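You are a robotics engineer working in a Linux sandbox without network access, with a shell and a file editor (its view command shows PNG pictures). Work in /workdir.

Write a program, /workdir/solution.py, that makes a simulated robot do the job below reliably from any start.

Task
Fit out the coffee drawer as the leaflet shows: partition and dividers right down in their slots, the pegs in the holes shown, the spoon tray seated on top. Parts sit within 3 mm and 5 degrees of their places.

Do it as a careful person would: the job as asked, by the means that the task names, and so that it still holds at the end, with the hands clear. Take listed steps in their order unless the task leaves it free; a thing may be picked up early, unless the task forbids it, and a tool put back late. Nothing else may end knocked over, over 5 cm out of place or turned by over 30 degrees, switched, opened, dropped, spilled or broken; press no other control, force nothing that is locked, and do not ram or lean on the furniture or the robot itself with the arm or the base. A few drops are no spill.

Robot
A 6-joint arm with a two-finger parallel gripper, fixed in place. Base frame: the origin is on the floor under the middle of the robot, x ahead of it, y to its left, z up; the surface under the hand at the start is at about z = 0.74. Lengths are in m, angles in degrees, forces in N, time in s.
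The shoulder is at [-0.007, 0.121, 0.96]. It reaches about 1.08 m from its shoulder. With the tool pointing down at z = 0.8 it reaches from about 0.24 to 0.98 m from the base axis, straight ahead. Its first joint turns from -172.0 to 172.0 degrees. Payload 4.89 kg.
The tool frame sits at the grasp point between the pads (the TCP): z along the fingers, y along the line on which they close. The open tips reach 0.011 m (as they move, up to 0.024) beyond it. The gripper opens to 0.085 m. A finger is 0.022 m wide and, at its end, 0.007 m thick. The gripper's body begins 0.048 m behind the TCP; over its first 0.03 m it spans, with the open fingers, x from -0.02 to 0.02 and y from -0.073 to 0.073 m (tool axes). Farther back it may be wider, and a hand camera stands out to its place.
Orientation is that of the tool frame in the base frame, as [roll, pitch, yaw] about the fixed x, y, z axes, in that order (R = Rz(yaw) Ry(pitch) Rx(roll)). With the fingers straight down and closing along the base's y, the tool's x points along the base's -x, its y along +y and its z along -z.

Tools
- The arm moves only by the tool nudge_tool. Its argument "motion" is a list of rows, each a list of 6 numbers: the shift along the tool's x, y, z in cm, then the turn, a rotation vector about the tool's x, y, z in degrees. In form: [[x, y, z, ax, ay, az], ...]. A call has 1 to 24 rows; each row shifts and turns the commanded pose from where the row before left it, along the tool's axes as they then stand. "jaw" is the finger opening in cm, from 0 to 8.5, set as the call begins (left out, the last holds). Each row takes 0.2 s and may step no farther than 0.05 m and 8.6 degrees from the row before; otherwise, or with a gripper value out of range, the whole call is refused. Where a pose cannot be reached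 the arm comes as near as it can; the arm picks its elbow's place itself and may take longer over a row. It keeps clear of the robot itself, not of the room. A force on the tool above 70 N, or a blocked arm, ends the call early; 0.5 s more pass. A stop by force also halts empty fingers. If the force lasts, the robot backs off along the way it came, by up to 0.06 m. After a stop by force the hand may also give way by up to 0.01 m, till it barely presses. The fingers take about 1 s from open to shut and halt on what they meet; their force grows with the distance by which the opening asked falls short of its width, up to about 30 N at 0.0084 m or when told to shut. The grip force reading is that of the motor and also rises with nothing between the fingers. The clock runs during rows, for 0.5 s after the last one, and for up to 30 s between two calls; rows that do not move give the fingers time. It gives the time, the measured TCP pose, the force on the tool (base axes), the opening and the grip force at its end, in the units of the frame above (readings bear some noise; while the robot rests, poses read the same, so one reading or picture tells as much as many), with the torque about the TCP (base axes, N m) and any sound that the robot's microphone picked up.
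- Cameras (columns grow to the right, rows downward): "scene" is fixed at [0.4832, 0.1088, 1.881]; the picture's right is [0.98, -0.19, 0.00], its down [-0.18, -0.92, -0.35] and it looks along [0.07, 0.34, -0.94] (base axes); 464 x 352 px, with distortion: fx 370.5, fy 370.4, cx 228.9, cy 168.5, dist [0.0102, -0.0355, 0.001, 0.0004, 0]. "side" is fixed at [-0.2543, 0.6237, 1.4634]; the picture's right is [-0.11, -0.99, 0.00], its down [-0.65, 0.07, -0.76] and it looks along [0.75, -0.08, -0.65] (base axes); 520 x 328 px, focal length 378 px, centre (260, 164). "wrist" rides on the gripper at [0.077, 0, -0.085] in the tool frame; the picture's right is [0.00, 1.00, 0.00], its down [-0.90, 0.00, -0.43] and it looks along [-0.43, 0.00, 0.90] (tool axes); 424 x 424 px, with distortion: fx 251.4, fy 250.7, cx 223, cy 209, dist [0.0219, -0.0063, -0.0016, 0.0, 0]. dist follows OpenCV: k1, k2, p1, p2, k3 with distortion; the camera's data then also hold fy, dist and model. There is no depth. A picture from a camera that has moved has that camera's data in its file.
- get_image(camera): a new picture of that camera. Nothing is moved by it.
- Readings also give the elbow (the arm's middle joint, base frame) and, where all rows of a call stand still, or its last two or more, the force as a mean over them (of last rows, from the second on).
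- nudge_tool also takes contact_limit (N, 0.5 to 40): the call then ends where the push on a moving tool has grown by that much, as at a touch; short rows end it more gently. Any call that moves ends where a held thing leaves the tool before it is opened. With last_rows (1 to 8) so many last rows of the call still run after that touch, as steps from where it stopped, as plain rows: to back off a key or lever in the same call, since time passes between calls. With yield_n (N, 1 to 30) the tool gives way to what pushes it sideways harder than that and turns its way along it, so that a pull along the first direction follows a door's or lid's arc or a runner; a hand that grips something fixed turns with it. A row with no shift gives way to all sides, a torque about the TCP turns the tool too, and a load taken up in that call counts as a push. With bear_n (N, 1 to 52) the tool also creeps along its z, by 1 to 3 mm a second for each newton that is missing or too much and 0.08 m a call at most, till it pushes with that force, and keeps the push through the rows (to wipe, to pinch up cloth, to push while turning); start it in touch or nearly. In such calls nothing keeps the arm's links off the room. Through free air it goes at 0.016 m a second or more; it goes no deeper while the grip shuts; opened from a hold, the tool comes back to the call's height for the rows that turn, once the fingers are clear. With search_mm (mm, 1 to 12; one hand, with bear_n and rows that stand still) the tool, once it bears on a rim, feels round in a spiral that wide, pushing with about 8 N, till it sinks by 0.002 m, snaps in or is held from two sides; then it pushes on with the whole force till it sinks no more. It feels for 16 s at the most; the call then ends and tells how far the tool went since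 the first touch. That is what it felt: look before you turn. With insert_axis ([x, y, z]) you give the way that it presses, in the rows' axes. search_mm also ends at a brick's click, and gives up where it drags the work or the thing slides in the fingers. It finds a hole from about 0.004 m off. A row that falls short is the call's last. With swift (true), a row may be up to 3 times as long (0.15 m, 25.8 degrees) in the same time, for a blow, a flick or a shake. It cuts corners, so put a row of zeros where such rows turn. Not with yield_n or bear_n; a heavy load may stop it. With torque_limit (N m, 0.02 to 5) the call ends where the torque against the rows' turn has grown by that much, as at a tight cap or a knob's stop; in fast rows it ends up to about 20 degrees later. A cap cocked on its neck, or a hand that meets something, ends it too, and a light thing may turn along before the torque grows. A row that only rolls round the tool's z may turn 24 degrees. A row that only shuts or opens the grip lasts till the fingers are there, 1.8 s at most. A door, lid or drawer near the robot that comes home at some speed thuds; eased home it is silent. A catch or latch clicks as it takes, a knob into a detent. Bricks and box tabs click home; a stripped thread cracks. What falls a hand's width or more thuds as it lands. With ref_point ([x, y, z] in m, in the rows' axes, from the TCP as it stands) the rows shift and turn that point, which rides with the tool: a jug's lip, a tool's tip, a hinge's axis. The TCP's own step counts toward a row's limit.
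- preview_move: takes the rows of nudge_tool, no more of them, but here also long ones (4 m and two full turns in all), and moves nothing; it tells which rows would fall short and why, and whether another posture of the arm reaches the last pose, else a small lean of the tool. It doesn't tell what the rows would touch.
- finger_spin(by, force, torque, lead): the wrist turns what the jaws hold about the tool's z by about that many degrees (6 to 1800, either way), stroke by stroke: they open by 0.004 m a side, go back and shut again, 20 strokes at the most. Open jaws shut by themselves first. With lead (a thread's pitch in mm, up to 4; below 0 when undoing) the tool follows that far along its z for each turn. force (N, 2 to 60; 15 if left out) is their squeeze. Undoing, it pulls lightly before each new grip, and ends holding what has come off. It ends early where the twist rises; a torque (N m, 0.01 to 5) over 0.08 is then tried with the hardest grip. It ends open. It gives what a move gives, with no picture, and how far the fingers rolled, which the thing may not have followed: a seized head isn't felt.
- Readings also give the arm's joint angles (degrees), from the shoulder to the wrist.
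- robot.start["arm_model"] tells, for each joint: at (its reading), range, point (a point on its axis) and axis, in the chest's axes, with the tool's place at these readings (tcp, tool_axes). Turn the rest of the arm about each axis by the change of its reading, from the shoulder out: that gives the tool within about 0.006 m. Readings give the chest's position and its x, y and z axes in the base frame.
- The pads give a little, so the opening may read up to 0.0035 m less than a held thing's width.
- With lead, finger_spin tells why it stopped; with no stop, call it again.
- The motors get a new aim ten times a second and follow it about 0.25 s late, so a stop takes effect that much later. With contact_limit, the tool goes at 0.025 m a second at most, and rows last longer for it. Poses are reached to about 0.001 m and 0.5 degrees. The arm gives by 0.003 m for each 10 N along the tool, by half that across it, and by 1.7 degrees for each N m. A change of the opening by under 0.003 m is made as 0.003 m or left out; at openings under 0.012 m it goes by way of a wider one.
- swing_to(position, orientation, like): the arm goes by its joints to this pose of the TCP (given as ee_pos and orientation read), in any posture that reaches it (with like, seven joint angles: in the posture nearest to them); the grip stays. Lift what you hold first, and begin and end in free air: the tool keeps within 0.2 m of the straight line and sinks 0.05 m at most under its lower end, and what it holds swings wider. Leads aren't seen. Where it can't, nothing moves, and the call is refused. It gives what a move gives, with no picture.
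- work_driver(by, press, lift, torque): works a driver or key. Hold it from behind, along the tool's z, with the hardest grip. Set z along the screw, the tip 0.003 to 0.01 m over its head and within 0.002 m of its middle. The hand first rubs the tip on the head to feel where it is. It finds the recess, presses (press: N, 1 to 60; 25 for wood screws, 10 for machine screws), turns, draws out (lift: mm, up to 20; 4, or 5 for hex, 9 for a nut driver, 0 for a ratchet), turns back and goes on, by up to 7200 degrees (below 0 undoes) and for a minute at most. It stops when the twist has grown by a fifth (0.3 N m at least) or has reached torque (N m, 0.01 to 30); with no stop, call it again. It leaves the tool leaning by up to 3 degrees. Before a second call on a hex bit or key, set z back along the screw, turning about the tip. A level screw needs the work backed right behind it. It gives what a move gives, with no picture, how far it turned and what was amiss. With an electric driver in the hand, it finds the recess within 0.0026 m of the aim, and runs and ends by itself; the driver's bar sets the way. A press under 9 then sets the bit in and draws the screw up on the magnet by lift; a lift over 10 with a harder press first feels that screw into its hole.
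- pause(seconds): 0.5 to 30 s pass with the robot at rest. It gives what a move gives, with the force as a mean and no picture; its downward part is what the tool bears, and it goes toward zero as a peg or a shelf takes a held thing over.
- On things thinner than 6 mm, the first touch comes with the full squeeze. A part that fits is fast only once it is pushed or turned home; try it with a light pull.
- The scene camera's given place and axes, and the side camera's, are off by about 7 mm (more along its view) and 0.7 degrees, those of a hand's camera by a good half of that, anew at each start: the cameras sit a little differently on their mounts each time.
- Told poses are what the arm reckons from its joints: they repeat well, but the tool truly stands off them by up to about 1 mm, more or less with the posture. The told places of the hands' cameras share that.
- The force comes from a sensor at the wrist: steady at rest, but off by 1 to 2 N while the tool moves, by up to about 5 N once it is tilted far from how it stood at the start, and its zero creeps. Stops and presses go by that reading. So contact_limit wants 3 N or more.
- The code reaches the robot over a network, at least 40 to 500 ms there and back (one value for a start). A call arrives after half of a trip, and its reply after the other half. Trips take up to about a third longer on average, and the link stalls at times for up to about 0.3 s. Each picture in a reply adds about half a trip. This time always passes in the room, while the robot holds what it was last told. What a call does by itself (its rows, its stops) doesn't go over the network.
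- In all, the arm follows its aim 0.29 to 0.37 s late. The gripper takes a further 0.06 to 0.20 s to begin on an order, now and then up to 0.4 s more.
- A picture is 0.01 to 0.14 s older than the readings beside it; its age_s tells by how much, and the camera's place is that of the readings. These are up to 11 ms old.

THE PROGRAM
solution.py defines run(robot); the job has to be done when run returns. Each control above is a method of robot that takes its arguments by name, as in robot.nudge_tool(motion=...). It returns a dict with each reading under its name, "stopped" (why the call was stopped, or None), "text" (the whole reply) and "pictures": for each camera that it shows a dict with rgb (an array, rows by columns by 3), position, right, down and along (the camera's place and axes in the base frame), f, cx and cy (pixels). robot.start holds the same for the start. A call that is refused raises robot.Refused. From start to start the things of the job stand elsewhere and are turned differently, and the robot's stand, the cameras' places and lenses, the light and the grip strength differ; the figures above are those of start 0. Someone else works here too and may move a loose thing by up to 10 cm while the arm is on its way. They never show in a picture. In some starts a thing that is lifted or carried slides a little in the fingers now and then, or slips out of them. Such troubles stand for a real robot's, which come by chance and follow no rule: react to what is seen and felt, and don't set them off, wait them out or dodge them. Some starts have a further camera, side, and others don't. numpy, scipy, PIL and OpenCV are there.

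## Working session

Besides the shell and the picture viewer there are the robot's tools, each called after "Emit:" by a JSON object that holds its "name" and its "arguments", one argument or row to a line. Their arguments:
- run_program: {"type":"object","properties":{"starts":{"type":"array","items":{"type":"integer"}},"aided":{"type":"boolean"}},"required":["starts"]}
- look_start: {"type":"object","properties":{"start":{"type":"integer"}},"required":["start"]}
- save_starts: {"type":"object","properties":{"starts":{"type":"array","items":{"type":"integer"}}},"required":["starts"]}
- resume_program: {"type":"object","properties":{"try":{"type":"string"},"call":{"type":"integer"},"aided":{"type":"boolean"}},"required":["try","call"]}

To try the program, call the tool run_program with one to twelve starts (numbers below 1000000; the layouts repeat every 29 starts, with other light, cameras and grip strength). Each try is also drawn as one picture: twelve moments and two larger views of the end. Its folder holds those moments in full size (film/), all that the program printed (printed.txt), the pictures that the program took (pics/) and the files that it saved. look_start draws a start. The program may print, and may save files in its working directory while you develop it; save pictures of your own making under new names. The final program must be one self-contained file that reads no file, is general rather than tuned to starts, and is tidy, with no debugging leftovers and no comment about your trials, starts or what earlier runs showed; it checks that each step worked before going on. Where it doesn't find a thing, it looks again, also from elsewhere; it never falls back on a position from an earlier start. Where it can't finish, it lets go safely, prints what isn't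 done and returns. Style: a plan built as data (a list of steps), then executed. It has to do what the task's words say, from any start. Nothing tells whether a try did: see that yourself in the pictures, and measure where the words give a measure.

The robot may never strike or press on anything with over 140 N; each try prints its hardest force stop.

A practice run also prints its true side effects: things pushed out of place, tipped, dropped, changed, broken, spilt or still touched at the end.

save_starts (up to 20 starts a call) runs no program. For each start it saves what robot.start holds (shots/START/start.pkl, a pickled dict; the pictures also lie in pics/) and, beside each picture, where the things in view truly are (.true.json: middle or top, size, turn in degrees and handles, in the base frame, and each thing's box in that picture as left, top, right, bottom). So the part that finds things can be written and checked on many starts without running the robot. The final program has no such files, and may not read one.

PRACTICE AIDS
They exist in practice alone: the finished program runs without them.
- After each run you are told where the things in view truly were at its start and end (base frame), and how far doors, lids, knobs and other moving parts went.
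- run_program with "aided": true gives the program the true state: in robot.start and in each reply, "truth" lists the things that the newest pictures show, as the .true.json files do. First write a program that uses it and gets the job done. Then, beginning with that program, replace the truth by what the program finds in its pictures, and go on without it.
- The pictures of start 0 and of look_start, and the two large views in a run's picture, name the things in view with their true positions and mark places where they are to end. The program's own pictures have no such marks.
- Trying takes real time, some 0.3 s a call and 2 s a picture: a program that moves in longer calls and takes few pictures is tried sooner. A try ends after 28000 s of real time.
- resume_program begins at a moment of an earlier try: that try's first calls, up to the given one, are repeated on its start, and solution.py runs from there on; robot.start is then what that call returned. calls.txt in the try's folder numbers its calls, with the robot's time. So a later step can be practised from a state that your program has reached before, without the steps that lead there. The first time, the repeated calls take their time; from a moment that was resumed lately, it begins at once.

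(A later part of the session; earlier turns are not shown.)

```bash
cd /workdir && cat src/70_job.py
```

```text
# ------------------------------------------------------------------------------------- the job

ATTEMPTS = 32


class Job:
    """Carries out the plan's steps, checking each."""

    def __init__(self, robot):
        self.cell = Cell(robot)
        self.arm, self.bench = self.cell.arm, Bench(self.cell)
        self.hand = Hand(self.bench)
        self.fitter = Fitter(self.hand)

    def carry_out(self, step):
        for count in range(ATTEMPTS):
            if count % 8 == 0:
                self.cell.shunned.clear()
            try:
                if self.attempt(step):
                    return self.put_rack_back()
            except Trouble as trouble:
                note("TROUBLE", step.label, trouble)
                print(f"{step.label}: {trouble}")
                self.hand.note_loss()
        raise GiveUp(f"the {step.label} would not go in")

    def attempt(self, step):
        bench, hand, kind = self.bench, self.hand, step.kind
        if self.cell.held:
            note("PUT BACK")
            hand.set_down(hand.origin)
        if bench.missing(kind) and not any(part.astray for part in bench.loose(kind)):
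            if bench.over_drawer(hand.last_seen) and self.inspect(step):
                return True
            bench.find_again(kind, hand.last_seen)
        parts = bench.loose(kind)
        parts = [part for part in parts if part.astray] or parts[:1 if kind in RACK_ORDER else None]
        places = bench.drawer @ step.place @ kind.turns[:1 if kind in RACK_ORDER else None]
        transfer = self.best_transfer(parts, places, fitting_grips)
        if transfer is None:
            self.restage(parts, places)
            return False
        if kind in RACK_ORDER and not transfer.part.astray:
            bench.photograph_way()
        hand.take(transfer)
        if not self.fitter.insert(inv(bench.drawer) @ transfer.place):
            return False
        self.cell.parts.remove(hand.let_go())
        return self.inspect(step)

    def best_transfer(self, parts, places, grips):
        """Of parts of one kind, the easiest to bring to one of the places; those standing go first."""
        transfers = []
        for part in sorted(parts, key=lambda part: -round(part.pose[2, 2])):
            if not transfers or part.pose[2, 2] > 0.5:
                transfers += filter(None, [plan_transfer(self.cell, part, places, grips)])
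        return max(transfers, key=lambda transfer: transfer.score, default=None)

    # --- making a part easier to take

    def restage(self, parts, places):
        """Moves a part that no grip brings home to where one does, or a stage nearer to that."""
        note("restage")
        stages = self.stages(parts[0], places)
        for rests in stages:
            transfer = self.best_transfer(parts, rests, all_grips)
            if transfer:
                note("STAGE", pp(inv(self.bench.drawer) @ transfer.place))
                self.hand.take(transfer)
                return self.hand.set_down(transfer.place)
        if any(self.move_block_aside(part, stages[0]) or self.move_rack_aside(part) for part in parts):
            return
        for part in parts:
            drag = plan_topple(self.cell, part) or plan_drag(self.cell, part, self.bench.drawer)
            if drag:
                return self.hand.drag(*drag)
        self.cell.parts = [part for part in self.cell.parts if part not in parts]
        raise Trouble(f"no grip reaches the {parts[0].kind.name}")

    def stages(self, part, places):
        """Sets of free poses in front of the drawer.  From each, a grip leads to the one before or to the places."""
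        bench, cell, kind = self.bench, self.cell, part.kind
        view, = bench.sweep([(0, -0.26, 90, 0, 0.42)])
        spheres, boxes = part_spheres(kind), cell.boxes(part)

        def free(pose):
            points = moved(pose, spheres[:, :3])
            below = np.c_[points[:, :2], np.full(len(points), TABLE_Z)]
            littered = (view.read(view.marks["tinted"], view.project(below)) > 0) & view.sees(below, cell.boxes())
            return littered.mean() < 0.1 and all((box.distance(points) > spheres[:, 3]).all() for box in boxes)

        def on_table(*stances):
            poses = [spot @ turn(z=yaw) @ stance for spot in spots for yaw in range(0, 360, 30) for stance in stances]
            return [pose for pose in poses if all(free(shift(*aside) @ pose) for aside in ring(0.02, 0, 4))]

        spots = [bench.drawer @ shift(x, y) for x, y in product(np.arange(-0.3, 0.25, 0.1), (-0.23, -0.28))]
        spots = [spot for spot in spots if norm((spot[:3, 3] - cell.kinematics.base)[:2]) > 0.43]
        spots = sorted(spots, key=lambda spot: norm(spot[:3, 3] - part.pose[:3, 3]))[:2 if kind is PEG else None]
        ready, *others = stances_on_table(kind)
        onward = [(plan_transfer(cell, part, places, start=pose), pose) for pose in on_table(ready)]
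        best = max((transfer.score for transfer, _ in onward if transfer), default=0)
        ready = [pose @ kind.turns for transfer, pose in onward if transfer and transfer.score > best - 1.5]
        leaning = list(filter(free, (bench.drawer @ pose for pose in stances_on_panel(kind))))
        lying = [shift(z=0.008) @ pose for pose in on_table(*others)]
        return [np.reshape(poses, (-1, 4, 4)) for poses in (ready, leaning, lying)]

    def move_block_aside(self, part, places):
        """Shifts the block a little if that frees a part."""
        for block in self.bench.loose(BLOCK):
            start = block.pose
            away = np.sign(moved(inv(start), part.pose[:3, 3])[1])
            for along, across in product((0, 0.02, -0.02), (0.015, 0.025)):
                block.pose = goal = start @ shift(along, -away * across)
                points = moved(goal, part_spheres(BLOCK)[:, :3])
                fits = all((box.distance(points) > 0.005).all() for box in self.cell.boxes(block, part))
                frees = fits and plan_transfer(self.cell, part, places, all_grips)
                block.pose = start
                transfer = frees and plan_transfer(self.cell, block, goal @ BLOCK.turns)
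                if transfer:
                    note("make room", along, across)
                    self.hand.take(transfer._replace(place=goal @ transfer.turn))
                    self.hand.set_down(goal @ transfer.turn)
                    return True
        return False

    def move_rack_aside(self, part):
        """Slides the rack away from a part that has fallen close beside it."""
        bench = self.bench
        points = moved(part.pose, part_spheres(part.kind)[:, :3])
        rim = lattice(np.linspace(-0.11, 0.11, 7), np.linspace(-0.105, 0.105, 7), 0.77)
        boxes = self.cell.boxes("rack", "rails", part, *bench.racked())

        def room(rack):
            return RACK_BASE.at(rack).distance(points).min()

        if not part.astray or bench.rack_moved() or room(bench.rack) > 0.03:
            return False
        goals = [shift(*offset) @ bench.rack for length in (0.06, 0.09) for offset in ring(length, 0, 12)]
        for goal in sorted(goals, key=room, reverse=True):
            clear = all(box.distance(moved(goal, rim)).min() > 0.01 for box in boxes)
            if room(goal) > 0.04 and clear and well_on_table(bench.drawer, goal[:3, 3]) and self.hand.slide_rack(goal):
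                bench.follow(part)
                return True
        return False

    def put_rack_back(self):
        for _ in range(3):
            with suppress(Trouble):
                if self.bench.rack_home is not None and self.bench.rack_moved():
                    self.hand.slide_rack(self.bench.rack_home)

    # --- checking

    def inspect(self, step):
        """Looks from three sides whether the step's part sits in its place."""
        bench = self.bench
        x, y, z = moved(step.place, step.kind.half[2] * UP)
        views = bench.sweep([(x, y, heading, 22, 0.24) for heading in (175, 90, 5)], z)
        bench.track_drawer(views)
        part = Part(step.kind, bench.drawer @ step.place)
        fit = refine(views, part, bench.others(part), bench.screens(), (0.002, 0.002, 0.004, 1, 1, 1), (4, 2, 2))
        error = inv(part.pose) @ fit.pose
        note("verify", step.label, pp(error), fit.support, fit.count)
        if fit.support < 0.5 or norm(error[:2, 3]) > 0.005 or error[2, 3] > 0.003:
            note("NOT SEATED")
            return False
        self.cell.parts.append(part)
        bench.fitted[step.label] = part
        return True

    def withdraw(self):
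        """Leaves what the hand holds where it was taken, or else on what is below, and goes clear."""
        cell, hand = self.cell, self.hand
        hand.note_loss()
        if cell.held:
            with suppress(Trouble):
                hand.set_down(hand.origin)
        if cell.held:
            with suppress(Trouble):
                cell.touch(shift(z=-0.3) @ self.arm.aim, 6)
                hand.let_go()
        if not cell.held:
            self.put_rack_back()
        with suppress(Trouble):
            cell.go(cell.hub(cell.bearing(self.arm.pose[:3, 3])))


def run(robot):
    job = Job(robot)
    try:
        job.bench.survey()
        for step in PLAN:
            job.carry_out(step)
    except (Trouble, GiveUp) as trouble:
        print("Stopped:", trouble)
        note("Stopped:", trouble)
    finally:
        job.withdraw()
    left = [step.label for step in PLAN if step.label not in job.bench.fitted]
    print("Not done: " + ", ".join(left) if left else "The drawer is fitted out.")
```

```bash
cd /workdir && cat src/10_model.py src/20_arm.py
```

```text
"""Fits out the coffee drawer as its leaflet shows.

Lengths are in metres, angles in degrees, poses are 4x4 matrices.  The drawer's frame has its
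origin under the middle of the hole grid, x to the drawer's right and y to its back.
"""
import heapq
from collections import namedtuple
from contextlib import suppress
from dataclasses import dataclass
from functools import cache, cached_property, partial
from itertools import product

import cv2
import numpy as np
from numpy.linalg import inv, norm
from scipy.ndimage import map_coordinates
from scipy.optimize import least_squares
from scipy.spatial.transform import Rotation


# ------------------------------------------------------------------------------------ geometry

UP = np.array([0.0, 0.0, 1.0])


def shift(x=0.0, y=0.0, z=0.0):
    pose = np.eye(4)
    pose[:3, 3] = x, y, z
    return pose


def turn(x=0.0, y=0.0, z=0.0):
    pose = np.eye(4)
    pose[:3, :3] = cv2.Rodrigues(np.radians([x, y, z], dtype=float))[0]
    return pose


def level_pose(x, y, z, yaw):
    return shift(x, y, z) @ turn(z=yaw)


def hand_pose(position, heading, tilt=0.0):
    """The tool pointing down, its camera looking along heading, leaning that way by tilt."""
    return shift(*position) @ turn(z=heading) @ turn(y=180 - tilt)


def nudged(pose, change):
    return pose @ shift(*change[:3]) @ turn(*change[3:6])


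def moved(pose, points):
    return np.asarray(points, float) @ pose[:3, :3].T + pose[:3, 3]


def yaw_of(pose):
    return np.degrees(np.arctan2(pose[1, 0], pose[0, 0]))


def turn_of(pose):
    return Rotation.from_matrix(pose[:3, :3]).as_rotvec(degrees=True)


def wrapped(angle):
    return (angle + 180) % 360 - 180


def apart(a, b):
    """Distance and angle between two poses."""
    step = inv(a) @ b
    return norm(step[:3, 3]), norm(turn_of(step))


def lattice(xs, ys, zs):
    return np.array(list(product(*map(np.atleast_1d, (xs, ys, zs)))), float)


def ring(radius, z, count=24):
    angles = np.arange(count) * 2 * np.pi / count
    return np.c_[radius * np.cos(angles), radius * np.sin(angles), np.full(count, z)]


def between(start, goal, step=0.01, swing=3.0, eased=False):
    """Poses on the straight way from start (left out) to goal."""
    distance, angle = apart(start, goal)
    count = int(np.ceil(max(distance / step, angle / swing, 1) * (1.5 if eased else 1)))
    share = np.arange(1, count + 1) / count
    if eased:
        share = share * share * (3 - 2 * share)
    rotation = turn_of(inv(start) @ goal)
    poses = np.tile(np.eye(4), (count, 1, 1))
    turns = Rotation.from_rotvec(np.outer(share, rotation), degrees=True).as_matrix()
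    poses[:, :3, :3] = start[:3, :3] @ turns
    poses[:, :3, 3] = start[:3, 3] + np.outer(share, goal[:3, 3] - start[:3, 3])
    return poses


class Box(namedtuple("Box", "pose half")):
    SIGNS = lattice((-1, 1), (-1, 1), (-1, 1))

    @staticmethod
    def spanning(xs, ys, zs):
        limits = np.array([xs, ys, zs], float)
        return Box(shift(*limits.mean(1)), abs(limits[:, 1] - limits[:, 0]) / 2)

    def at(self, pose):
        return Box(pose @ self.pose, self.half)

    @property
    def corners(self):
        return moved(self.pose, self.SIGNS * self.half)

    def distance(self, points):
        beyond = abs(moved(inv(self.pose), points)) - self.half
        return norm(np.maximum(beyond, 0), axis=-1) + np.minimum(beyond.max(-1), 0)

    def entry(self, eye, points):
        """At what share of its way to each point a ray from eye meets the box."""
        back = inv(self.pose)
        eye = moved(back, eye)
        rays = moved(back, points) - eye + 1e-12
        a, b = (-self.half - eye) / rays, (self.half - eye) / rays
        enter, leave = np.minimum(a, b).max(-1), np.maximum(a, b).min(-1)
        return np.where((enter < leave) & (enter > 0), enter, np.inf)


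def placed(boxes, pose):
    return [box.at(pose) for box in boxes]


# ------------------------------------------------------------------------------------- the kit

TABLE_Z, FLOOR_Z, BOARD_Z, RIM_Z, PANEL_Z = 0.740, 0.752, 0.7645, 0.826, 0.846
RACK_Z, RACK_PITCH, RAIL_WIDTH, RAIL_OPENING = 0.746, 0.036, 0.022, 0.040
HOLE_PITCH, HOLE_RADIUS = 0.032, 0.0049
HOLES = lattice((np.arange(4) - 1.5) * HOLE_PITCH, (np.arange(6) - 2.5) * HOLE_PITCH, BOARD_Z)
PEG_RADIUS, PEG_BODY, PIN_RADIUS, PIN_LENGTH = 0.011, 0.058, 0.0048, 0.011
TRAY_FEET = 0.008

WALL_BOXES = [Box.spanning(*limits) for limits in (
    ((-0.2845, -0.2727), (-0.117, 0.117), (TABLE_Z, RIM_Z)),
    ((0.0875, 0.0995), (-0.117, 0.117), (TABLE_Z, RIM_Z)),
    ((-0.2845, 0.0995), (0.105, 0.117), (TABLE_Z, RIM_Z)),
    ((-0.2845, 0.0995), (-0.117, -0.105), (TABLE_Z, RIM_Z)),
    ((-0.2765, 0.0915), (-0.117, -0.109), (TABLE_Z, 0.837)),
    ((-0.2975, 0.1125), (-0.137, -0.117), (TABLE_Z, PANEL_Z)),
    ((-0.160, -0.025), (-0.172, -0.137), (0.785, 0.836)))]
FLOOR_BOX = Box.spanning((-0.2845, 0.0995), (-0.117, 0.117), (TABLE_Z, FLOOR_Z))
BOARD_BOX = Box.spanning((-0.086, 0.0875), (-0.105, 0.105), (TABLE_Z, BOARD_Z))
DRAWER_BOXES = WALL_BOXES + [FLOOR_BOX, BOARD_BOX]
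RACK_BASE = Box.spanning((-0.080, 0.080), (-0.105, 0.105), (TABLE_Z, RACK_Z))
RACK_RAILS = [Box.spanning((side * 0.058, side * 0.080), (-0.105, 0.105), (TABLE_Z, 0.760)) for side in (-1, 1)]
SHEET, SHEET_SIZE = shift(z=0.8204) @ turn(x=60), (0.420, 0.297)
LEAFLET_BOXES = [Box.spanning((-0.213, 0.213), (0, 0.300), (-0.15, 0.003)).at(SHEET),
                 Box.spanning((-0.215, 0.215), (-0.016, 0.230), (TABLE_Z, 0.823))]

# The table round the drawer: the part of it where plates may lie, and all of it.
PLATE_GROUND = Box.spanning((-0.68, 0.47), (-0.41, 0.28), (TABLE_Z, 0.76))
LOOSE_GROUND = Box.spanning((-0.66, 0.55), (-0.45, 0.38), (TABLE_Z, 0.80))


@dataclass(frozen=True)
class Kind:
    """A sort of part.  Its frame lies in the middle of its main body, z up as it is fitted."""
    name: str
    size: tuple
    colour: str
    notches: tuple = ()
    notched_side: int = 0

    @property
    def half(self):
        return np.array(self.size) / 2

    @property
    def box(self):
        return Box(np.eye(4), self.half)

    @property
    def turns(self):
        """The turns that leave the part as it is."""
        return np.array([turn(z=angle) for angle in range(0, 360, 15 if self is PEG else 180)])


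PARTITION = Kind("partition", (0.216, 0.009, 0.070), "red")
LONG = Kind("long divider", (0.216, 0.006, 0.050), "pale", (-0.052, 0.0, 0.052), 1)
CROSS = Kind("cross divider", (0.1775, 0.006, 0.050), "brown", (-0.029, 0.029), -1)
PEG = Kind("peg", (2 * PEG_RADIUS, 2 * PEG_RADIUS, PEG_BODY), "red")
TRAY = Kind("spoon tray", (0.200, 0.056, 0.020), "red")
BLOCK = Kind("peg block", (0.210, 0.040, 0.020), "brown")
RACK_ORDER = (PARTITION, LONG, LONG, CROSS, CROSS, CROSS)

PEG_OUTLINE = np.vstack([ring(PEG_RADIUS, -PEG_BODY / 2), ring(PEG_RADIUS, PEG_BODY / 2 - 0.002),
                         ring(PEG_RADIUS - 0.002, PEG_BODY / 2)])
PIN_BOX = Box.spanning((-PIN_RADIUS, PIN_RADIUS), (-PIN_RADIUS, PIN_RADIUS),
                       (-PEG_BODY / 2 - PIN_LENGTH, -PEG_BODY / 2))
FEET_BOXES = [Box.spanning((end * 0.056, end * 0.096), (-0.025, 0.025), (-0.010 - TRAY_FEET, -0.010))
              for end in (-1, 1)]

# How pegs and the tray are laid out.
PEG_LYING = shift(z=TABLE_Z + PEG_RADIUS) @ turn(y=90)
PEG_ON_PIN = shift(z=TABLE_Z + PIN_LENGTH + PEG_BODY / 2)
PEG_IN_BLOCK = shift(z=TABLE_Z + BLOCK.size[2] + PEG_BODY / 2)
TRAY_ON_FEET = shift(z=TABLE_Z + TRAY_FEET + TRAY.half[2])


@dataclass(eq=False)
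class Part:
    """A part is astray when it does not stand as such parts are laid out."""
    kind: Kind
    pose: np.ndarray
    astray: bool = False

    @property
    def boxes(self):
        return placed([self.kind.box] + {PEG: [PIN_BOX], TRAY: FEET_BOXES}.get(self.kind, []), self.pose)

    @property
    def outline(self):
        return PEG_OUTLINE if self.kind is PEG else self.kind.box.corners


# ------------------------------------------------------------------------------------ the plan

Step = namedtuple("Step", "label kind place")

LANE_X, LANE_HALF = -0.1857, 0.029
PLAN = [
    Step("partition", PARTITION, level_pose(-0.0924, 0, FLOOR_Z + 0.035, 90)),
    Step("right long divider", LONG, level_pose(LANE_X + LANE_HALF, 0, FLOOR_Z + 0.025, 90)),
    Step("left long divider", LONG, level_pose(LANE_X - LANE_HALF, 0, FLOOR_Z + 0.025, 90)),
    Step("middle cross divider", CROSS, level_pose(LANE_X, 0, FLOOR_Z + 0.025, 0)),
    Step("back cross divider", CROSS, level_pose(LANE_X, 0.052, FLOOR_Z + 0.025, 0)),
    Step("front cross divider", CROSS, level_pose(LANE_X, -0.052, FLOOR_Z + 0.025, 0)),
    Step("back left peg", PEG, shift(-0.048, 0.048, BOARD_Z + PEG_BODY / 2)),
    Step("back right peg", PEG, shift(0.048, 0.048, BOARD_Z + PEG_BODY / 2)),
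    Step("front left peg", PEG, shift(-0.048, -0.048, BOARD_Z + PEG_BODY / 2)),
    Step("front right peg", PEG, shift(0.048, -0.048, BOARD_Z + PEG_BODY / 2)),
    Step("spoon tray", TRAY, level_pose(LANE_X, 0, FLOOR_Z + 0.060, 90)),
]


class Trouble(Exception):
    """A move or a look did not turn out as it should."""


class GiveUp(Exception):
    """The job cannot be finished."""


# ----------------------------------------------------------------------------------- the robot

OPEN = 0.085


def tip_reach(gap):
    """How far the finger tips stand beyond the TCP at this opening."""
    return np.sqrt(0.0575 ** 2 - (gap / 2 - 0.0056) ** 2) - 0.033


@cache
def hand_spheres(gap):
    """The gripper and its camera as rows of x, y, z, radius in the tool frame."""
    tip, side = tip_reach(gap), gap / 2
    swing = np.arccos((side - 0.0056) / 0.0575) - 1.0
    crank = (0.0306 + 0.0318 * np.cos(swing), -0.0835 + 0.0318 * np.sin(swing))
    knuckle, hinge = (side + 0.0255, tip - 0.051), (side + 0.0075, tip - 0.0445)
    links = (((side + 0.0037, tip - 0.0035), (side + 0.0037, tip - 0.035), 0.0038, (-0.0076, 0, 0.0076)),
             ((side + 0.007, tip - 0.038), knuckle, 0.007, (-0.007, 0.007)),
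             (knuckle, crank, 0.008, (0,)), (crank, (0.0306, -0.0835), 0.010, (0,)),
             (hinge, (0.0132, -0.0775), 0.008, (-0.012, 0.012)))
    finger = np.array([(x, y, z, radius) for start, end, radius, xs in links for x in xs
                       for y, z in np.linspace(start, end, int(norm(np.subtract(end, start)) / radius / 1.4) + 2)]
                      + [(0, 0.018, -0.083, 0.022), (0, 0.012, -0.100, 0.031)])
    body = [(0, 0, -0.122, 0.040), (0, 0, -0.148, 0.042), (0, 0, -0.180, 0.046),
            (0.050, 0, -0.110, 0.020), (0.083, 0, -0.098, 0.026)]
    return np.vstack([finger, finger * (1, -1, 1, 1), body])


def hand_boxes(gap):
    """What of the hand its own camera sees, in the tool frame."""
    tip, side = tip_reach(gap), gap / 2
    boxes = [Box.spanning((-0.030, 0.024), (-0.04, 0.04), (-0.075, -0.060))]
    for sign in (-1, 1):
        boxes += [Box.spanning(xs, sign * np.array(ys), zs) for xs, ys, zs in (
            ((-0.0115, 0.0115), (side, side + 0.009), (tip - 0.038, tip)),
            ((-0.015, 0.015), (side, side + 0.034), (tip - 0.060, tip - 0.030)),
            ((-0.020, 0.020), (side * 0.6, 0.075), (-0.075, tip - 0.042)))]
    return boxes


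def part_spheres(kind):
    """A held part as spheres in its own frame."""
    if kind is PEG:
        pin = [(0, 0, -PEG_BODY / 2 - PIN_LENGTH + PIN_RADIUS, PIN_RADIUS)]
        return np.array([(0, 0, z, PEG_RADIUS) for z in (-0.019, 0, 0.019)] + pin)
    radius = 0.003
    spans = [np.linspace(-h, h, int(np.ceil(h / 0.012)) + 1) for h in kind.half - radius]
    return np.c_[lattice(*spans), np.full(np.prod([len(s) for s in spans]), radius)]


class Kinematics:
    """Closed-form posture of the arm (elbow up) from the robot's own description of its joints."""

    def __init__(self, start):
        model = start["arm_model"]
        points = np.array(model["point"]) + start["chest position"]
        axes, tcp = np.array(model["axis"]), np.array(model["tcp"]) + start["chest position"]
        side = axes[1] / norm(axes[1])

        def in_plane(a, b):
            return norm(np.cross(points[a] - points[b], side))

        self.base = points[0]
        self.upper, self.fore = in_plane(1, 3), in_plane(3, 4)
        wrist = points[5] + axes[5] * ((points[6] - points[5]) @ axes[5])
        self.link = norm(np.cross(wrist - points[4], side))
        self.offset, self.tool = (wrist - self.base) @ side, norm(tcp - wrist)

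    def bearing(self, position):
        return np.degrees(np.arctan2(position[1] - self.base[1], position[0] - self.base[0]))

    def solve(self, poses):
        """For each pose: the reach to spare (below 0 if there is none) and spheres round the arm."""
        x_axis, z_axis = poses[:, :3, 0], poses[:, :3, 2]
        wrist = poses[:, :3, 3] - self.tool * z_axis - self.base
        radius = np.maximum(np.hypot(wrist[:, 0], wrist[:, 1]), self.offset + 1e-6)
        pan = np.arctan2(wrist[:, 1], wrist[:, 0]) - np.arcsin(self.offset / radius)
        ahead = np.c_[np.cos(pan), np.sin(pan), 0 * pan]
        side = np.cross(UP, ahead)
        link = np.cross(z_axis, side)
        bend = norm(link, axis=1)
        link /= bend[:, None] + 1e-9
        roll = np.degrees(np.arctan2((np.cross(link, z_axis) * x_axis).sum(1), -(link * x_axis).sum(1)))
        knuckle = wrist - self.link * link
        out, rise = (knuckle * ahead).sum(1), knuckle[:, 2]
        span = np.hypot(out, rise)
        spare = np.minimum(self.upper + self.fore - 0.004 - span, out - 0.235)
        spare[(abs(roll) > 168) | (bend < 0.35) | ((link * ahead).sum(1) < -0.1)] = -1
        cosine = (span ** 2 + self.upper ** 2 - self.fore ** 2) / (2 * span * self.upper)
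        lift = np.arctan2(rise, out) + np.arccos(np.clip(cosine, -1, 1))
        elbow = self.upper * (np.cos(lift)[:, None] * ahead + np.outer(np.sin(lift), UP))
        forearm_end = knuckle - self.offset * side
        centres = [wrist, wrist - 0.03 * z_axis, wrist - 0.05 * link, knuckle, knuckle - 0.03 * link,
                   knuckle - 0.06 * side, forearm_end, forearm_end - 0.02 * side]
        centres += [forearm_end + share * (elbow - forearm_end) for share in (0.2, 0.4, 0.6)]
        return spare, np.stack(centres, 1) + self.base, np.repeat((0.052, 0.082, 0.065), (6, 2, 3))

    def clearance(self, poses, spheres, boxes, margin=0.05):
        """Least gap of hand and arm to the boxes and the table at each pose; -1 out of reach."""
        poses = np.asarray(poses).reshape(-1, 4, 4)
        spare, arm, arm_radii = self.solve(poses)
        result = np.full(len(poses), -1.0)
        good = spare > 0
        hand = spheres[:, :3] @ poses[good, :3, :3].transpose(0, 2, 1) + poses[good, None, :3, 3]
        centres, radii = np.concatenate([hand, arm[good]], 1), np.r_[spheres[:, 3], arm_radii]
        bottoms = centres[..., 2] - radii
        gaps = np.minimum(bottoms - TABLE_Z + 0.003, margin)
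        for box in boxes:
            near = bottoms < box.corners[:, 2].max() + margin
            gaps[near] = np.minimum(gaps[near], box.distance(centres[near]) - radii[near.nonzero()[1]])
        result[good] = gaps.min(1)
        return result


class Arm:
    """Moves the tool to poses in the base frame; keeps the pose last asked for and the latest readings."""

    def __init__(self, robot):
        self.robot, self.reading = robot, robot.start
        self.aim = self.pose

    @property
    def pose(self):
        pose = shift(*self.reading["ee_pos"])
        pose[:3, :3] = Rotation.from_euler("xyz", self.reading["orientation"], degrees=True).as_matrix()
        return pose

    @property
    def gap(self):
        return self.reading["finger_gap"]

    @property
    def load(self):
        """Force and torque on the tool."""
        return np.r_[self.reading.get("mean force", self.reading["wrist_force"]), self.reading["moment"]]

    def follow(self, poses, **options):
        """Goes through the poses, one to a row; tells whether it got to the last."""
        for first in range(0, len(poses), 24):
            chain = [self.aim, *poses[first:first + 24]]
            steps = [inv(a) @ b for a, b in zip(chain, chain[1:])]
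            rows = [[float(value) for value in (*step[:3, 3] * 100, *turn_of(step))] for step in steps]
            try:
                self.reading = self.robot.nudge_tool(motion=rows, **options)
            except self.robot.Refused as refusal:
                raise Trouble(str(refusal)) from refusal
            stopped, self.aim = self.reading["stopped"], chain[-1]
            if stopped and "row's line" in stopped:
                line = np.concatenate([between(a, b, 0.0001) for a, b in zip(chain, chain[1:])])
                self.aim = line[norm(line[:, :3, 3] - self.pose[:3, 3], axis=1).argmin()]
            elif stopped:
                self.aim = self.pose
            if stopped:
                return False
        return True

    def glide(self, *goals):
        chain = [self.aim, *goals]
        poses = [pose for a, b in zip(chain, goals) for pose in between(a, b, 0.04, 8.0, eased=True)]
        return self.follow(poses + poses[-1:])

    def retrim(self):
        """In free air: takes up the creep between the pose asked for and the pose reached."""
        step = inv(self.aim) @ self.pose
        creep, noise = np.r_[step[:3, 3], turn_of(step)], np.repeat((0.0005, 0.2), 3)
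        self.aim = nudged(self.aim, creep - np.clip(0.6 * creep, -noise, noise))

    def feel(self, goal, limit, step=0.004):
        """Goes slowly towards goal; tells whether it got there without meeting anything."""
        return self.follow([*between(self.aim, goal, step, 1.0), goal, goal, goal], contact_limit=limit)

    def rest(self, rows=3, **options):
        return self.follow([self.aim] * rows, **options)

    def set_gap(self, gap):
        self.rest(1, jaw=round(float(gap) * 100, 2))
```

```bash
cd /workdir && cat src/30_view.py src/40_find.py
```

```text
# ------------------------------------------------------------------------------------ pictures

def soft(value, threshold, width):
    return np.clip((value - threshold) / width, -1, 1)


def table_tint(rgb):
    """The colour cast of a picture, read off its grey parts."""
    pixels = np.log(cv2.blur(rgb, (5, 5))[::4, ::4].reshape(-1, 3) + 4.0)
    tints, tint = pixels - pixels[:, 1:2], np.zeros(3)
    for width in (0.2, 0.1):
        grey = (abs(tints - tint).max(1) < width) & (pixels[:, 1] > 4.0) & (pixels[:, 1] < 5.3)
        if grey.sum() > 100:
            tint = np.median(tints[grey], 0)
    return np.exp(tint)


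class View:
    """One picture with its camera.  'told' is the camera's pose as given, 'pose' as corrected."""

    def __init__(self, picture, tint=None, correction=np.eye(4)):
        rgb = np.asarray(picture["rgb"], np.float32)
        self.tint = table_tint(rgb) if tint is None else tint
        self.rgb = (rgb / self.tint).astype(np.float32)
        self.focal = np.array([picture["f"], picture.get("fy", picture["f"])], float)
        self.centre = np.array([picture["cx"], picture["cy"]], float) - 0.5
        self.dist = np.array(picture.get("dist", np.zeros(5)), float)
        self.told = shift(*picture["position"])
        axes = np.array([picture["right"], picture["down"], picture["along"]], float).T
        self.told[:3, :3] = Rotation.from_matrix(axes).as_matrix()
        self.pose = self.told @ correction
        self.free = np.ones(rgb.shape[:2], np.float32)
        self.tool = None

    @property
    def eye(self):
        return self.pose[:3, 3]

    def project(self, points, pose=None):
        local = moved(inv(self.pose if pose is None else pose), points)
        depth = np.maximum(local[..., 2], 1e-3)
        x, y = np.clip(local[..., 0] / depth, -30, 30), np.clip(local[..., 1] / depth, -30, 30)
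        k1, k2, p1, p2, k3 = self.dist
        r2 = np.minimum(x * x + y * y, 1.6)
        gain = 1 + r2 * (k1 + r2 * (k2 + r2 * k3))
        bent = np.stack([x * gain + 2 * p1 * x * y + p2 * (r2 + 2 * x * x),
                         y * gain + 2 * p2 * x * y + p1 * (r2 + 2 * y * y)], -1)
        return bent * self.focal + self.centre

    @property
    def pixels(self):
        return np.indices(self.free.shape, float)[::-1].transpose(1, 2, 0)

    def rays(self, pixels):
        ideal = cv2.undistortPoints(((pixels - self.centre) / self.focal).reshape(-1, 1, 2), np.eye(3), self.dist)
        return (np.insert(ideal, 2, 1, -1) @ self.pose[:3, :3].T).reshape(*pixels.shape[:-1], 3)

    def on_plane(self, pixels, z):
        rays = self.rays(pixels)
        return self.eye + rays * ((z - self.eye[2]) / np.minimum(rays[:, 2:], -1e-3))

    def cover(self, points, grow=0):
        """Mask of the pixels that the convex body with these corners covers."""
        mask = np.zeros(self.free.shape, np.uint8)
        hull = cv2.convexHull(np.round(self.project(points) * 16).astype(np.int32))
        cv2.fillConvexPoly(mask, hull, 1, shift=4)
        return cv2.dilate(mask, np.ones((2 * grow + 1, 2 * grow + 1), np.uint8)) > 0

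    def read(self, image, pixels, order=1):
        return map_coordinates(image, [pixels[..., 1], pixels[..., 0]], order=order, cval=0.0)

    def sees(self, points, boxes=()):
        seen = self.read(self.free, self.project(points)) > 0.99
        for box in boxes:
            seen &= box.entry(self.eye, points) > 0.99
        return seen

    @cached_property
    def levels(self):
        """Channels that are linear in the light, for placing edges."""
        r, g, b = np.moveaxis(self.rgb, 2, 0)
        return {"red": r - 1.55 * g + 0.55 * b, "light": (r + g) / 2, "dark": -(r + g) / 2, "blue": b,
                "pale": (r + g) / 2 - 0.3 * b, "brown": r - 0.7 * b}

    @cached_property
    def marks(self):
        """Maps that read 1 where a thing of some colour shows and -1 where it does not."""
        r, g, b = np.moveaxis(np.log(cv2.GaussianBlur(self.rgb, (0, 0), 0.7) + 4), 2, 0)
        red = soft((r - g) - 0.55 * (g - b), 0.22, 0.08)
        warm = soft(0.6 * (r - g) + (g - b), 0.19, 0.08)
        light, grey = (r + g) / 2, (warm < 0) & (self.free > 0)
        grey_level = np.median(light[grey] if grey.any() else light)
        cream = np.minimum(soft(g - b, 0.09, 0.04), soft(light, grey_level + 0.25, 0.1))
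        return {"red": red, "warm": warm, "wood": np.minimum(warm, -red), "tinted": np.maximum(warm, cream),
                "white": np.minimum(soft(b, grey_level + 0.15, 0.1), soft(r - b, 0.3, -0.05)),
                "pale": np.minimum(soft(b - cv2.GaussianBlur(b, (0, 0), 6), 0.0, 0.4), 2 * warm + 1) - (red > 0),
                "ridge": soft(light - cv2.GaussianBlur(light, (0, 0), 5), 0.0, 0.3)}


Patch = namedtuple("Patch", "mark points weight")
Outline = namedtuple("Outline", "level corners")


def score_map(views, patches, frame, xs, ys, yaws, cell, boxes=(), marks=None):
    """How well a pattern fits at each yaw, y and x of a level frame, from -1 to 1."""
    pad = int(max(norm(patch.points[:, :2], axis=1).max() for patch in patches) / cell) + 2
    width, height = int((xs[1] - xs[0]) / cell) + 1, int((ys[1] - ys[0]) / cell) + 1
    x, y = np.meshgrid(xs[0] + np.arange(-pad, width + pad) * cell,
                       ys[0] + np.arange(-pad, height + pad) * cell)
    scores, maps = np.zeros((len(yaws), height, width), np.float32), {}
    for patch in patches:
        for z in np.unique(patch.points[:, 2]):
            if (patch.mark, z) not in maps:
                ground = moved(frame, np.stack([x, y, np.full_like(x, z)], -1))
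                seen = np.array([view.sees(ground, boxes) for view in views])
                values = np.array([view.read((marks[view] if marks else view.marks)[patch.mark],
                                             view.project(ground)) for view in views])
                maps[patch.mark, z] = ((values * seen).sum(0) / np.maximum(seen.sum(0), 1)).astype(np.float32)
            layer = maps[patch.mark, z] * np.float32(patch.weight / len(patch.points))
            for score, yaw in zip(scores, yaws):
                spots = moved(turn(z=yaw), patch.points[patch.points[:, 2] == z])[:, :2]
                for i, j in np.round(spots / cell).astype(int) + pad:
                    score += layer[j:j + height, i:i + width]
    return scores / sum(abs(patch.weight) for patch in patches)


def search(views, patches, frame, xs, ys, yaws, cell=0.003, **options):
    """The level pose within the given ranges of a frame at which a pattern fits best, and its score."""
    scores = score_map(views, patches, frame, xs, ys, yaws, cell, **options)
    k, j, i = np.unravel_index(scores.argmax(), scores.shape)
    return frame @ level_pose(xs[0] + i * cell, ys[0] + j * cell, 0, yaws[k]), float(scores[k, j, i])


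Edges = namedtuple("Edges", "points pixels normals tried")


def find_edges(view, pose, outlines, reach, boxes=(), avoid=None):
    """Follows the outlines of convex bodies and finds where, across them, their level falls."""
    found, tried = [], 0
    across = np.arange(-reach - 1, reach + 1.01, 0.5)
    for outline in outlines:
        pixels = view.project(moved(pose, outline.corners))
        hull = cv2.convexHull(pixels.astype(np.float32), returnPoints=False).ravel()
        lengths = norm(pixels[np.roll(hull, -1)] - pixels[hull], axis=1)
        ends = np.cumsum(lengths)
        along = np.arange(0.7, ends[-1], max(1.5, ends[-1] / 2500))
        side = np.searchsorted(ends, along)
        share = (1 - (ends[side] - along) / lengths[side])[:, None]
        first, second = outline.corners[hull[side]], outline.corners[np.roll(hull, -1)[side]]
        points = first + share * (second - first)
        start = view.project(moved(pose, points))
        tangents = view.project(moved(pose, points + 0.01 * (second - first))) - start
        normals = tangents[:, ::-1] * (1, -1) / (norm(tangents, axis=1, keepdims=True) + 1e-12)
        lines = start[:, None] + across[None, :, None] * normals[:, None]
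        usable = view.sees(moved(pose, points), boxes) & (view.read(view.free, lines).min(1) > 0.99)
        if avoid is not None:
            usable &= view.read(avoid.astype(np.float32), start + 1.5 * normals) < 0.1
        points, start, normals, lines = points[usable], start[usable], normals[usable], lines[usable]
        tried += len(points)
        if not len(points):
            continue
        sideways = normals[:, None, ::-1] * (1, -1)
        profile = sum(view.read(view.levels[outline.level], lines + k * sideways) for k in (-0.7, 0, 0.7)) / 3
        fall = profile[:, :-2] - profile[:, 2:]
        offsets = across[1:-1]
        peak = 1 + (fall * np.exp(-0.5 * (offsets / (reach + 0.5)) ** 2))[:, 1:-1].argmax(1)
        before, top, after = (fall[np.arange(len(peak)), peak + k] for k in (-1, 0, 1))
        lift = np.clip(0.5 * (after - before) / np.maximum(2 * top - before - after, 1e-3), -1, 1)
        clear = (top > 4) & (top > 0.9 * np.maximum(before, after))
        edge = start + (offsets[peak] + 0.5 * lift)[:, None] * normals
        found.append((points[clear], edge[clear], normals[clear]))
    if not found:
        return Edges(np.zeros((0, 3)), np.zeros((0, 2)), np.zeros((0, 2)), 0)
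    return Edges(*map(np.concatenate, zip(*found)), tried)


def edge_errors(view, pose, edges, camera=None):
    return ((view.project(moved(pose, edges.points), camera) - edges.pixels) * edges.normals).sum(1)


class Fit(namedtuple("Fit", "pose count tried")):
    """A fitted pose, with how many of the points tried along the outline were found in their place."""

    @property
    def support(self):
        return self.count / max(self.tried, 1)

    @property
    def merit(self):
        return 2 * self.count - self.tried


def fit_pose(views, pose, outlines, freedom, reaches=(6, 3, 2, 2), boxes=(), avoid=None, carried=False):
    """Lays outlines onto the pictures' edges.

    freedom tells how far the pose may be off along and about its own axes.  With carried, the pose
    is one in the tool's frame.
    """
    freedom = np.array(freedom, float)
    loose = freedom > 0
    frames = [view.tool if carried else np.eye(4) for view in views]

    def posed(values):
        change = np.zeros(6)
        change[loose] = values * freedom[loose]
        return nudged(pose, change)

    def errors(values):
        trial = posed(values)
        return np.concatenate([edge_errors(view, frame @ trial, found)
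                               for view, frame, found in zip(views, frames, edges)])

    values = np.zeros(loose.sum())
    for reach in reaches:
        edges = [find_edges(view, frame @ posed(values), outlines, reach, boxes, avoid and avoid[view])
                 for view, frame in zip(views, frames)]
        tried = sum(found.tried for found in edges)
        if sum(len(found.points) for found in edges) < 10:
            return Fit(pose, 0, tried)
        scale = reach / 4

        def cost(trial):
            error = errors(trial)
            return np.r_[np.sign(error) * scale * np.sqrt(np.log1p((error / scale) ** 2)), trial]

        values = least_squares(cost, values, diff_step=1e-4, max_nfev=15, x_scale=1.0).x
    return Fit(posed(values), int((abs(errors(values)) < 1.0).sum()), tried)


# ------------------------------------------------------------------------------ finding things

HOLE_OUTLINES = [Outline("dark", ring(HOLE_RADIUS, 0, 12) + hole) for hole in HOLES]


def dark_spots(view):
    """Where small round dark spots on wood show, taken to lie at the height of the hole board."""
    middle = view.on_plane(view.centre[None], BOARD_Z)[0]
    radius = HOLE_RADIUS * view.focal[0] / norm(middle - view.eye)
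    light = cv2.GaussianBlur(np.log(view.levels["light"] + 4), (0, 0), radius / 2)
    reach = int(round(2.7 * radius))
    circle = cv2.circle(np.zeros((2 * reach + 1,) * 2, np.uint8), (reach, reach), reach, 1)
    peaks = (light == cv2.erode(light, np.ones_like(circle))) & (cv2.erode(light, circle) - light > 0.1)
    peaks &= (cv2.blur(view.marks["wood"], circle.shape) > 0.2) & (view.free > 0)
    pixels = np.argwhere(peaks)[:, ::-1].astype(float)
    return view.on_plane(pixels, BOARD_Z) if len(pixels) else np.zeros((0, 3))


def find_drawer(view, base, least):
    """The drawer's frame from at least so many of its holes, or None.  With few it may be a row off."""
    spots = dark_spots(view)[:, :2]
    steps = spots[None] - spots[:, None]
    best = (0, None)
    for i, j in np.argwhere(abs(norm(steps, axis=2) - HOLE_PITCH) < 0.005):
        pose = level_pose(*spots[i], 0, np.degrees(np.arctan2(steps[i, j, 1], steps[i, j, 0])))
        if (spots[i] - base[:2]) @ pose[:2, 1] < 0:
            continue
        for radius in (1.6, 3.0, 6.0):
            local = (spots - pose[:2, 3]) @ pose[:2, :2] / HOLE_PITCH
            cells = np.round(local)
            on_grid = (norm(local - cells, axis=1) < 0.22) & (norm(cells, axis=1) < radius)
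            if on_grid.sum() < 4:
                break
            pose = level_match(cells[on_grid] * HOLE_PITCH, spots[on_grid])
        else:
            for corner in product(range(-3, 1), range(-5, 1)):
                inside = on_grid & ((cells >= corner) & (cells < np.add(corner, (4, 6)))).all(1)
                count = len(set(map(tuple, cells[inside])))
                if count > best[0]:
                    model = (cells[inside] - corner - (1.5, 2.5)) * HOLE_PITCH
                    best = (count, level_match(model, spots[inside]))
    return best[1] if best[0] >= least else None


def level_match(model, seen):
    """The level pose that lays the plane points of model best onto those seen."""
    a, b = (points @ (1, 1j) for points in (model, seen))
    spin = np.angle(np.vdot(a - a.mean(), b - b.mean()))
    origin = b.mean() - a.mean() * np.exp(1j * spin)
    return level_pose(origin.real, origin.imag, 0, np.degrees(spin))


def hole_spots(view, drawer):
    """The dark spots that lie near holes, each as two crossed edges."""
    spots = dark_spots(view)
    gaps = norm(spots[:, None] - moved(drawer, HOLES), axis=2)
    near = gaps.min(1) < HOLE_PITCH / 3
    return Edges(HOLES[gaps.argmin(1)[near]].repeat(2, 0), view.project(spots[near]).repeat(2, 0),
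                 np.tile(np.eye(2), (near.sum(), 1)), 0)


def calibrate(views, start):
    """How the hand camera truly sits, the drawer's frame and the misfit left, from several views of the holes."""
    freedom = np.array([0.004] * 3 + [0.4] * 3 + [0.02, 0.02, 0.002, 1e-6, 1e-6, 3])

    def posed(values):
        return nudged(np.eye(4), (values * freedom)[:6]), nudged(start, (values * freedom)[6:])

    def errors(values):
        mount, drawer = posed(values)
        return np.concatenate([edge_errors(view, drawer, found, view.told @ mount)
                               for view, found in zip(views, edges)])

    values, edges = np.zeros(12), [hole_spots(view, start) for view in views]
    for reach in (3, 2, 2):
        values = least_squares(lambda trial: np.r_[errors(trial), trial], values, loss="soft_l1",
                               f_scale=0.4, diff_step=1e-4).x
        mount, drawer = posed(values)
        for view in views:
            view.pose = view.told @ mount
        edges = [find_edges(view, drawer, HOLE_OUTLINES, reach, placed(WALL_BOXES, drawer)) for view in views]
    return mount, drawer, np.median(abs(errors(values)))


def rack_place(slot):
    return shift(y=(slot - 2.5) * RACK_PITCH, z=RACK_Z + RACK_ORDER[slot].half[2])


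def plate_patches(slot):
    """A plate's top edge as it stands in its slot of the rack."""
    kind, (_, y, z) = RACK_ORDER[slot], rack_place(slot)[:3, 3]
    length, top = kind.half[0], round(z + kind.half[2], 4)
    line = np.linspace(-length + 0.003, length - 0.003, 14)
    return [Patch("red" if kind is PARTITION else "ridge", lattice(line, y, top), 1.0),
            Patch("warm", lattice((-length + 0.004, length - 0.004), y, top), 0.2),
            Patch("warm", lattice((-length - 0.006, length + 0.006), y, top), -0.2)]


def rack_patches(slots):
    """The rack as seen from above with plates in these slots."""
    along, across = np.linspace(-0.07, 0.07, 6), np.linspace(-0.095, 0.095, 8)
    around = np.vstack([lattice((-0.13, 0.13), across, 0.752), lattice(along, (-0.135, 0.135), 0.752)])
    return [Patch("warm", lattice(along, across, 0.752), 1.0), Patch("warm", around, -1.0),
            *(patch for slot in slots for patch in plate_patches(slot))]


def find_racked(views, rack, slot):
    """The plate that stands in this slot of the rack, or None."""
    spot, score = search(views, plate_patches(slot), rack, (-0.04, 0.04), (-0.01, 0.01), np.arange(-4, 5), 0.002)
    plate = Part(RACK_ORDER[slot], spot @ rack_place(slot))
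    fit = refine(views, plate, [], [], (0.003, 0.003, 0, 0, 0, 1.5), (3, 2, 2))
    note("racked", slot, pp(inv(rack @ rack_place(slot)) @ fit.pose), score, fit.support, fit.count)
    return Part(plate.kind, fit.pose) if score + fit.support > 1 else None


def top_outlines(kind):
    """The pieces of a plate's top edge."""
    length, thickness, height = kind.half
    gaps = [notch + side for notch in kind.notches for side in (-0.0035, 0.0035) if kind.notched_side > 0]
    cuts = [-length, *gaps, length]
    return [Outline(kind.colour, lattice(piece, (-thickness, thickness), height))
            for piece in zip(cuts[::2], cuts[1::2])]


def find_leaflet(views, drawer):
    """The frame under the middle of the leaflet's lower edge, from its white rim, or None."""
    side, height = SHEET_SIZE[0] / 2, SHEET_SIZE[1]
    rows, columns = np.linspace(0.02, 0.22, 5), np.linspace(0.02 - side, side - 0.02, 9)

    def border(inset):
        points = np.vstack([lattice(columns, inset, 0), lattice((inset - side, side - inset), rows, 0)])
        return moved(SHEET, points).round(4)

    frame, score = search(views, [Patch("white", border(0.005), 1.0), Patch("white", border(-0.006), -1.0)],
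                          drawer, (-0.22, 0.02), (0.08, 0.28), np.arange(-16, 21, 2), 0.004)
    outline = Outline("blue", moved(SHEET, lattice((-side, side), (0, height), 0)))
    fit = fit_pose(views, frame, [outline], (0.005, 0.005, 0, 0, 0, 2), (5, 3, 2))
    note("leaflet", pp(inv(drawer) @ fit.pose), score, fit.support)
    return fit.pose if score > 0.4 and fit.support > 0.45 else None


def slab_patches(mark, half, z):
    """A flat thing of one colour with other colours round it."""
    length, width = half[:2]
    along, across = np.linspace(-length + 0.004, length - 0.004, 12), np.linspace(-width + 0.004, width - 0.004, 3)
    around = np.vstack([lattice(along, (-width - 0.008, width + 0.008), z),
                        *[lattice((-length - 0.008, length + 0.008), across, z)] * 2])
    return [Patch(mark, lattice(along, across, z), 1.0), Patch(mark, around, -0.4)]


def silhouette(kind):
    """The outlines by which a part is placed in a picture."""
    if kind in RACK_ORDER:
        return top_outlines(kind)
    return [Outline(kind.colour, PEG_OUTLINE if kind is PEG else kind.box.corners)]


def find_block(views, frame, area, boxes):
    """The block that pegs may stand in, or None."""
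    marks = {view: {"wood": np.maximum(view.marks["wood"], np.minimum(view.marks["red"], 0))} for view in views}
    pose, score = search(views, slab_patches("wood", BLOCK.half, 0.76), frame, *area, np.arange(0, 180, 3),
                         boxes=boxes, marks=marks)
    pose[2, 3] = TABLE_Z + BLOCK.half[2]
    return Part(BLOCK, refine(views, Part(BLOCK, pose), [], boxes, reaches=(4, 2, 2)).pose) if score > 0.55 else None


def red_cover(view, parts, grow):
    masks = [view.cover(moved(part.pose, part.outline), grow) for part in parts if part.kind.colour == "red"]
    return np.any(masks + [view.free < 0], axis=0)


def red_marks(view, known):
    """The view's red, with what the known parts cover set to neither red nor not."""
    red = view.marks["red"].copy()
    red[red_cover(view, known, 2) & (red > 0)] = 0
    return {"red": red}


def refine(views, part, others, boxes, freedom=(0.005, 0.005, 0, 0, 0, 5), reaches=(8, 4, 2, 2)):
    """Fits a part to the pictures; freedom is meant along and about level axes."""
    if part.kind is PEG and part.pose[2, 2] > 0.99:
        freedom = (*freedom[:5], 0)
    level = shift(*part.pose[:3, 3])
    outlines = [Outline(each.level, moved(inv(level) @ part.pose, each.corners)) for each in silhouette(part.kind)]
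    avoid = {view: red_cover(view, others, 1) for view in views} if part.kind.colour == "red" else None
    fit = fit_pose(views, level, outlines, freedom, reaches, boxes, avoid)
    return fit._replace(pose=fit.pose @ inv(level) @ part.pose)


def find_tray(views, frame, area, known, boxes):
    marks = {view: red_marks(view, known) for view in views}
    pose, score = search(views, slab_patches("red", TRAY.half, 0.76), frame, *area, np.arange(0, 180, 3),
                         boxes=boxes, marks=marks)
    pose[2, 3] = TRAY_ON_FEET[2, 3]
    fit = refine(views, Part(TRAY, pose), known, boxes)
    return Part(TRAY, fit.pose) if score > 0.6 and fit.support > 0.5 else None


def peg_patches(pose):
    body = np.vstack([ring(0.008, z, 4) for z in np.linspace(-0.025, 0.025, 5)])
    return [Patch("red", moved(pose, body).round(4), 1.0)]


def peg_score(views, marks, pose, boxes):
    """The share of a peg's silhouette that shows as red which nothing else explains, less what is not red."""
    rings = [ring(radius, z, 6) for z in np.linspace(-0.027, 0.027, 7) for radius in (0.005, 0.0095)]
    points = moved(pose, np.vstack(rings))
    seen = np.array([view.sees(points, boxes) for view in views])
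    values = np.array([view.read(marks[view]["red"], view.project(points)) for view in views])
    values = np.where(values < 0, 3 * values, values)
    return (values * seen).sum() / max(seen.sum(), 1.5 * len(points))


def pin_side(views, pose, boxes):
    """Turns a lying peg's pose so that its pin is where the pictures show something pale."""
    def paleness(trial):
        points = moved(trial, ring(0.002, -PEG_BODY / 2 - 0.006, 4))
        values = [view.read(view.levels["pale"], view.project(points))[view.sees(points, boxes)] for view in views]
        return np.mean(np.concatenate(values + [[0]]))

    return max((pose, pose @ turn(x=180)), key=paleness)


def find_pegs(views, frame, area, known, boxes, count):
    """Up to count pegs, standing or lying, besides the known parts."""
    blocks = [part.kind.box.at(part.pose) for part in known if part.kind is BLOCK]
    stances = ((PEG_ON_PIN, [0]), (PEG_LYING, np.arange(0, 180, 10)))
    pegs = []
    while len(pegs) < count:
        marks = {view: red_marks(view, known + pegs) for view in views}
        trials = []
        for stance, yaws in stances:
            spot, _ = search(views, peg_patches(stance), frame, *area, yaws, boxes=boxes, marks=marks)
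            pose = level_pose(*spot[:2, 3], 0, yaw_of(spot)) @ stance
            if stance is PEG_ON_PIN and any(block.distance(np.r_[pose[:2, 3], TABLE_Z]) < 0.001 for block in blocks):
                pose[2, 3] = PEG_IN_BLOCK[2, 3]
            fit = refine(views, Part(PEG, pose), known + pegs, boxes)
            trials.append((peg_score(views, marks, fit.pose, boxes), fit))
        score, fit = max(trials, key=lambda trial: trial[0])
        if score < 0.35:
            break
        pegs.append(Part(PEG, fit.pose if fit.pose[2, 2] > 0.5 else pin_side(views, fit.pose, boxes)))
    return pegs
```

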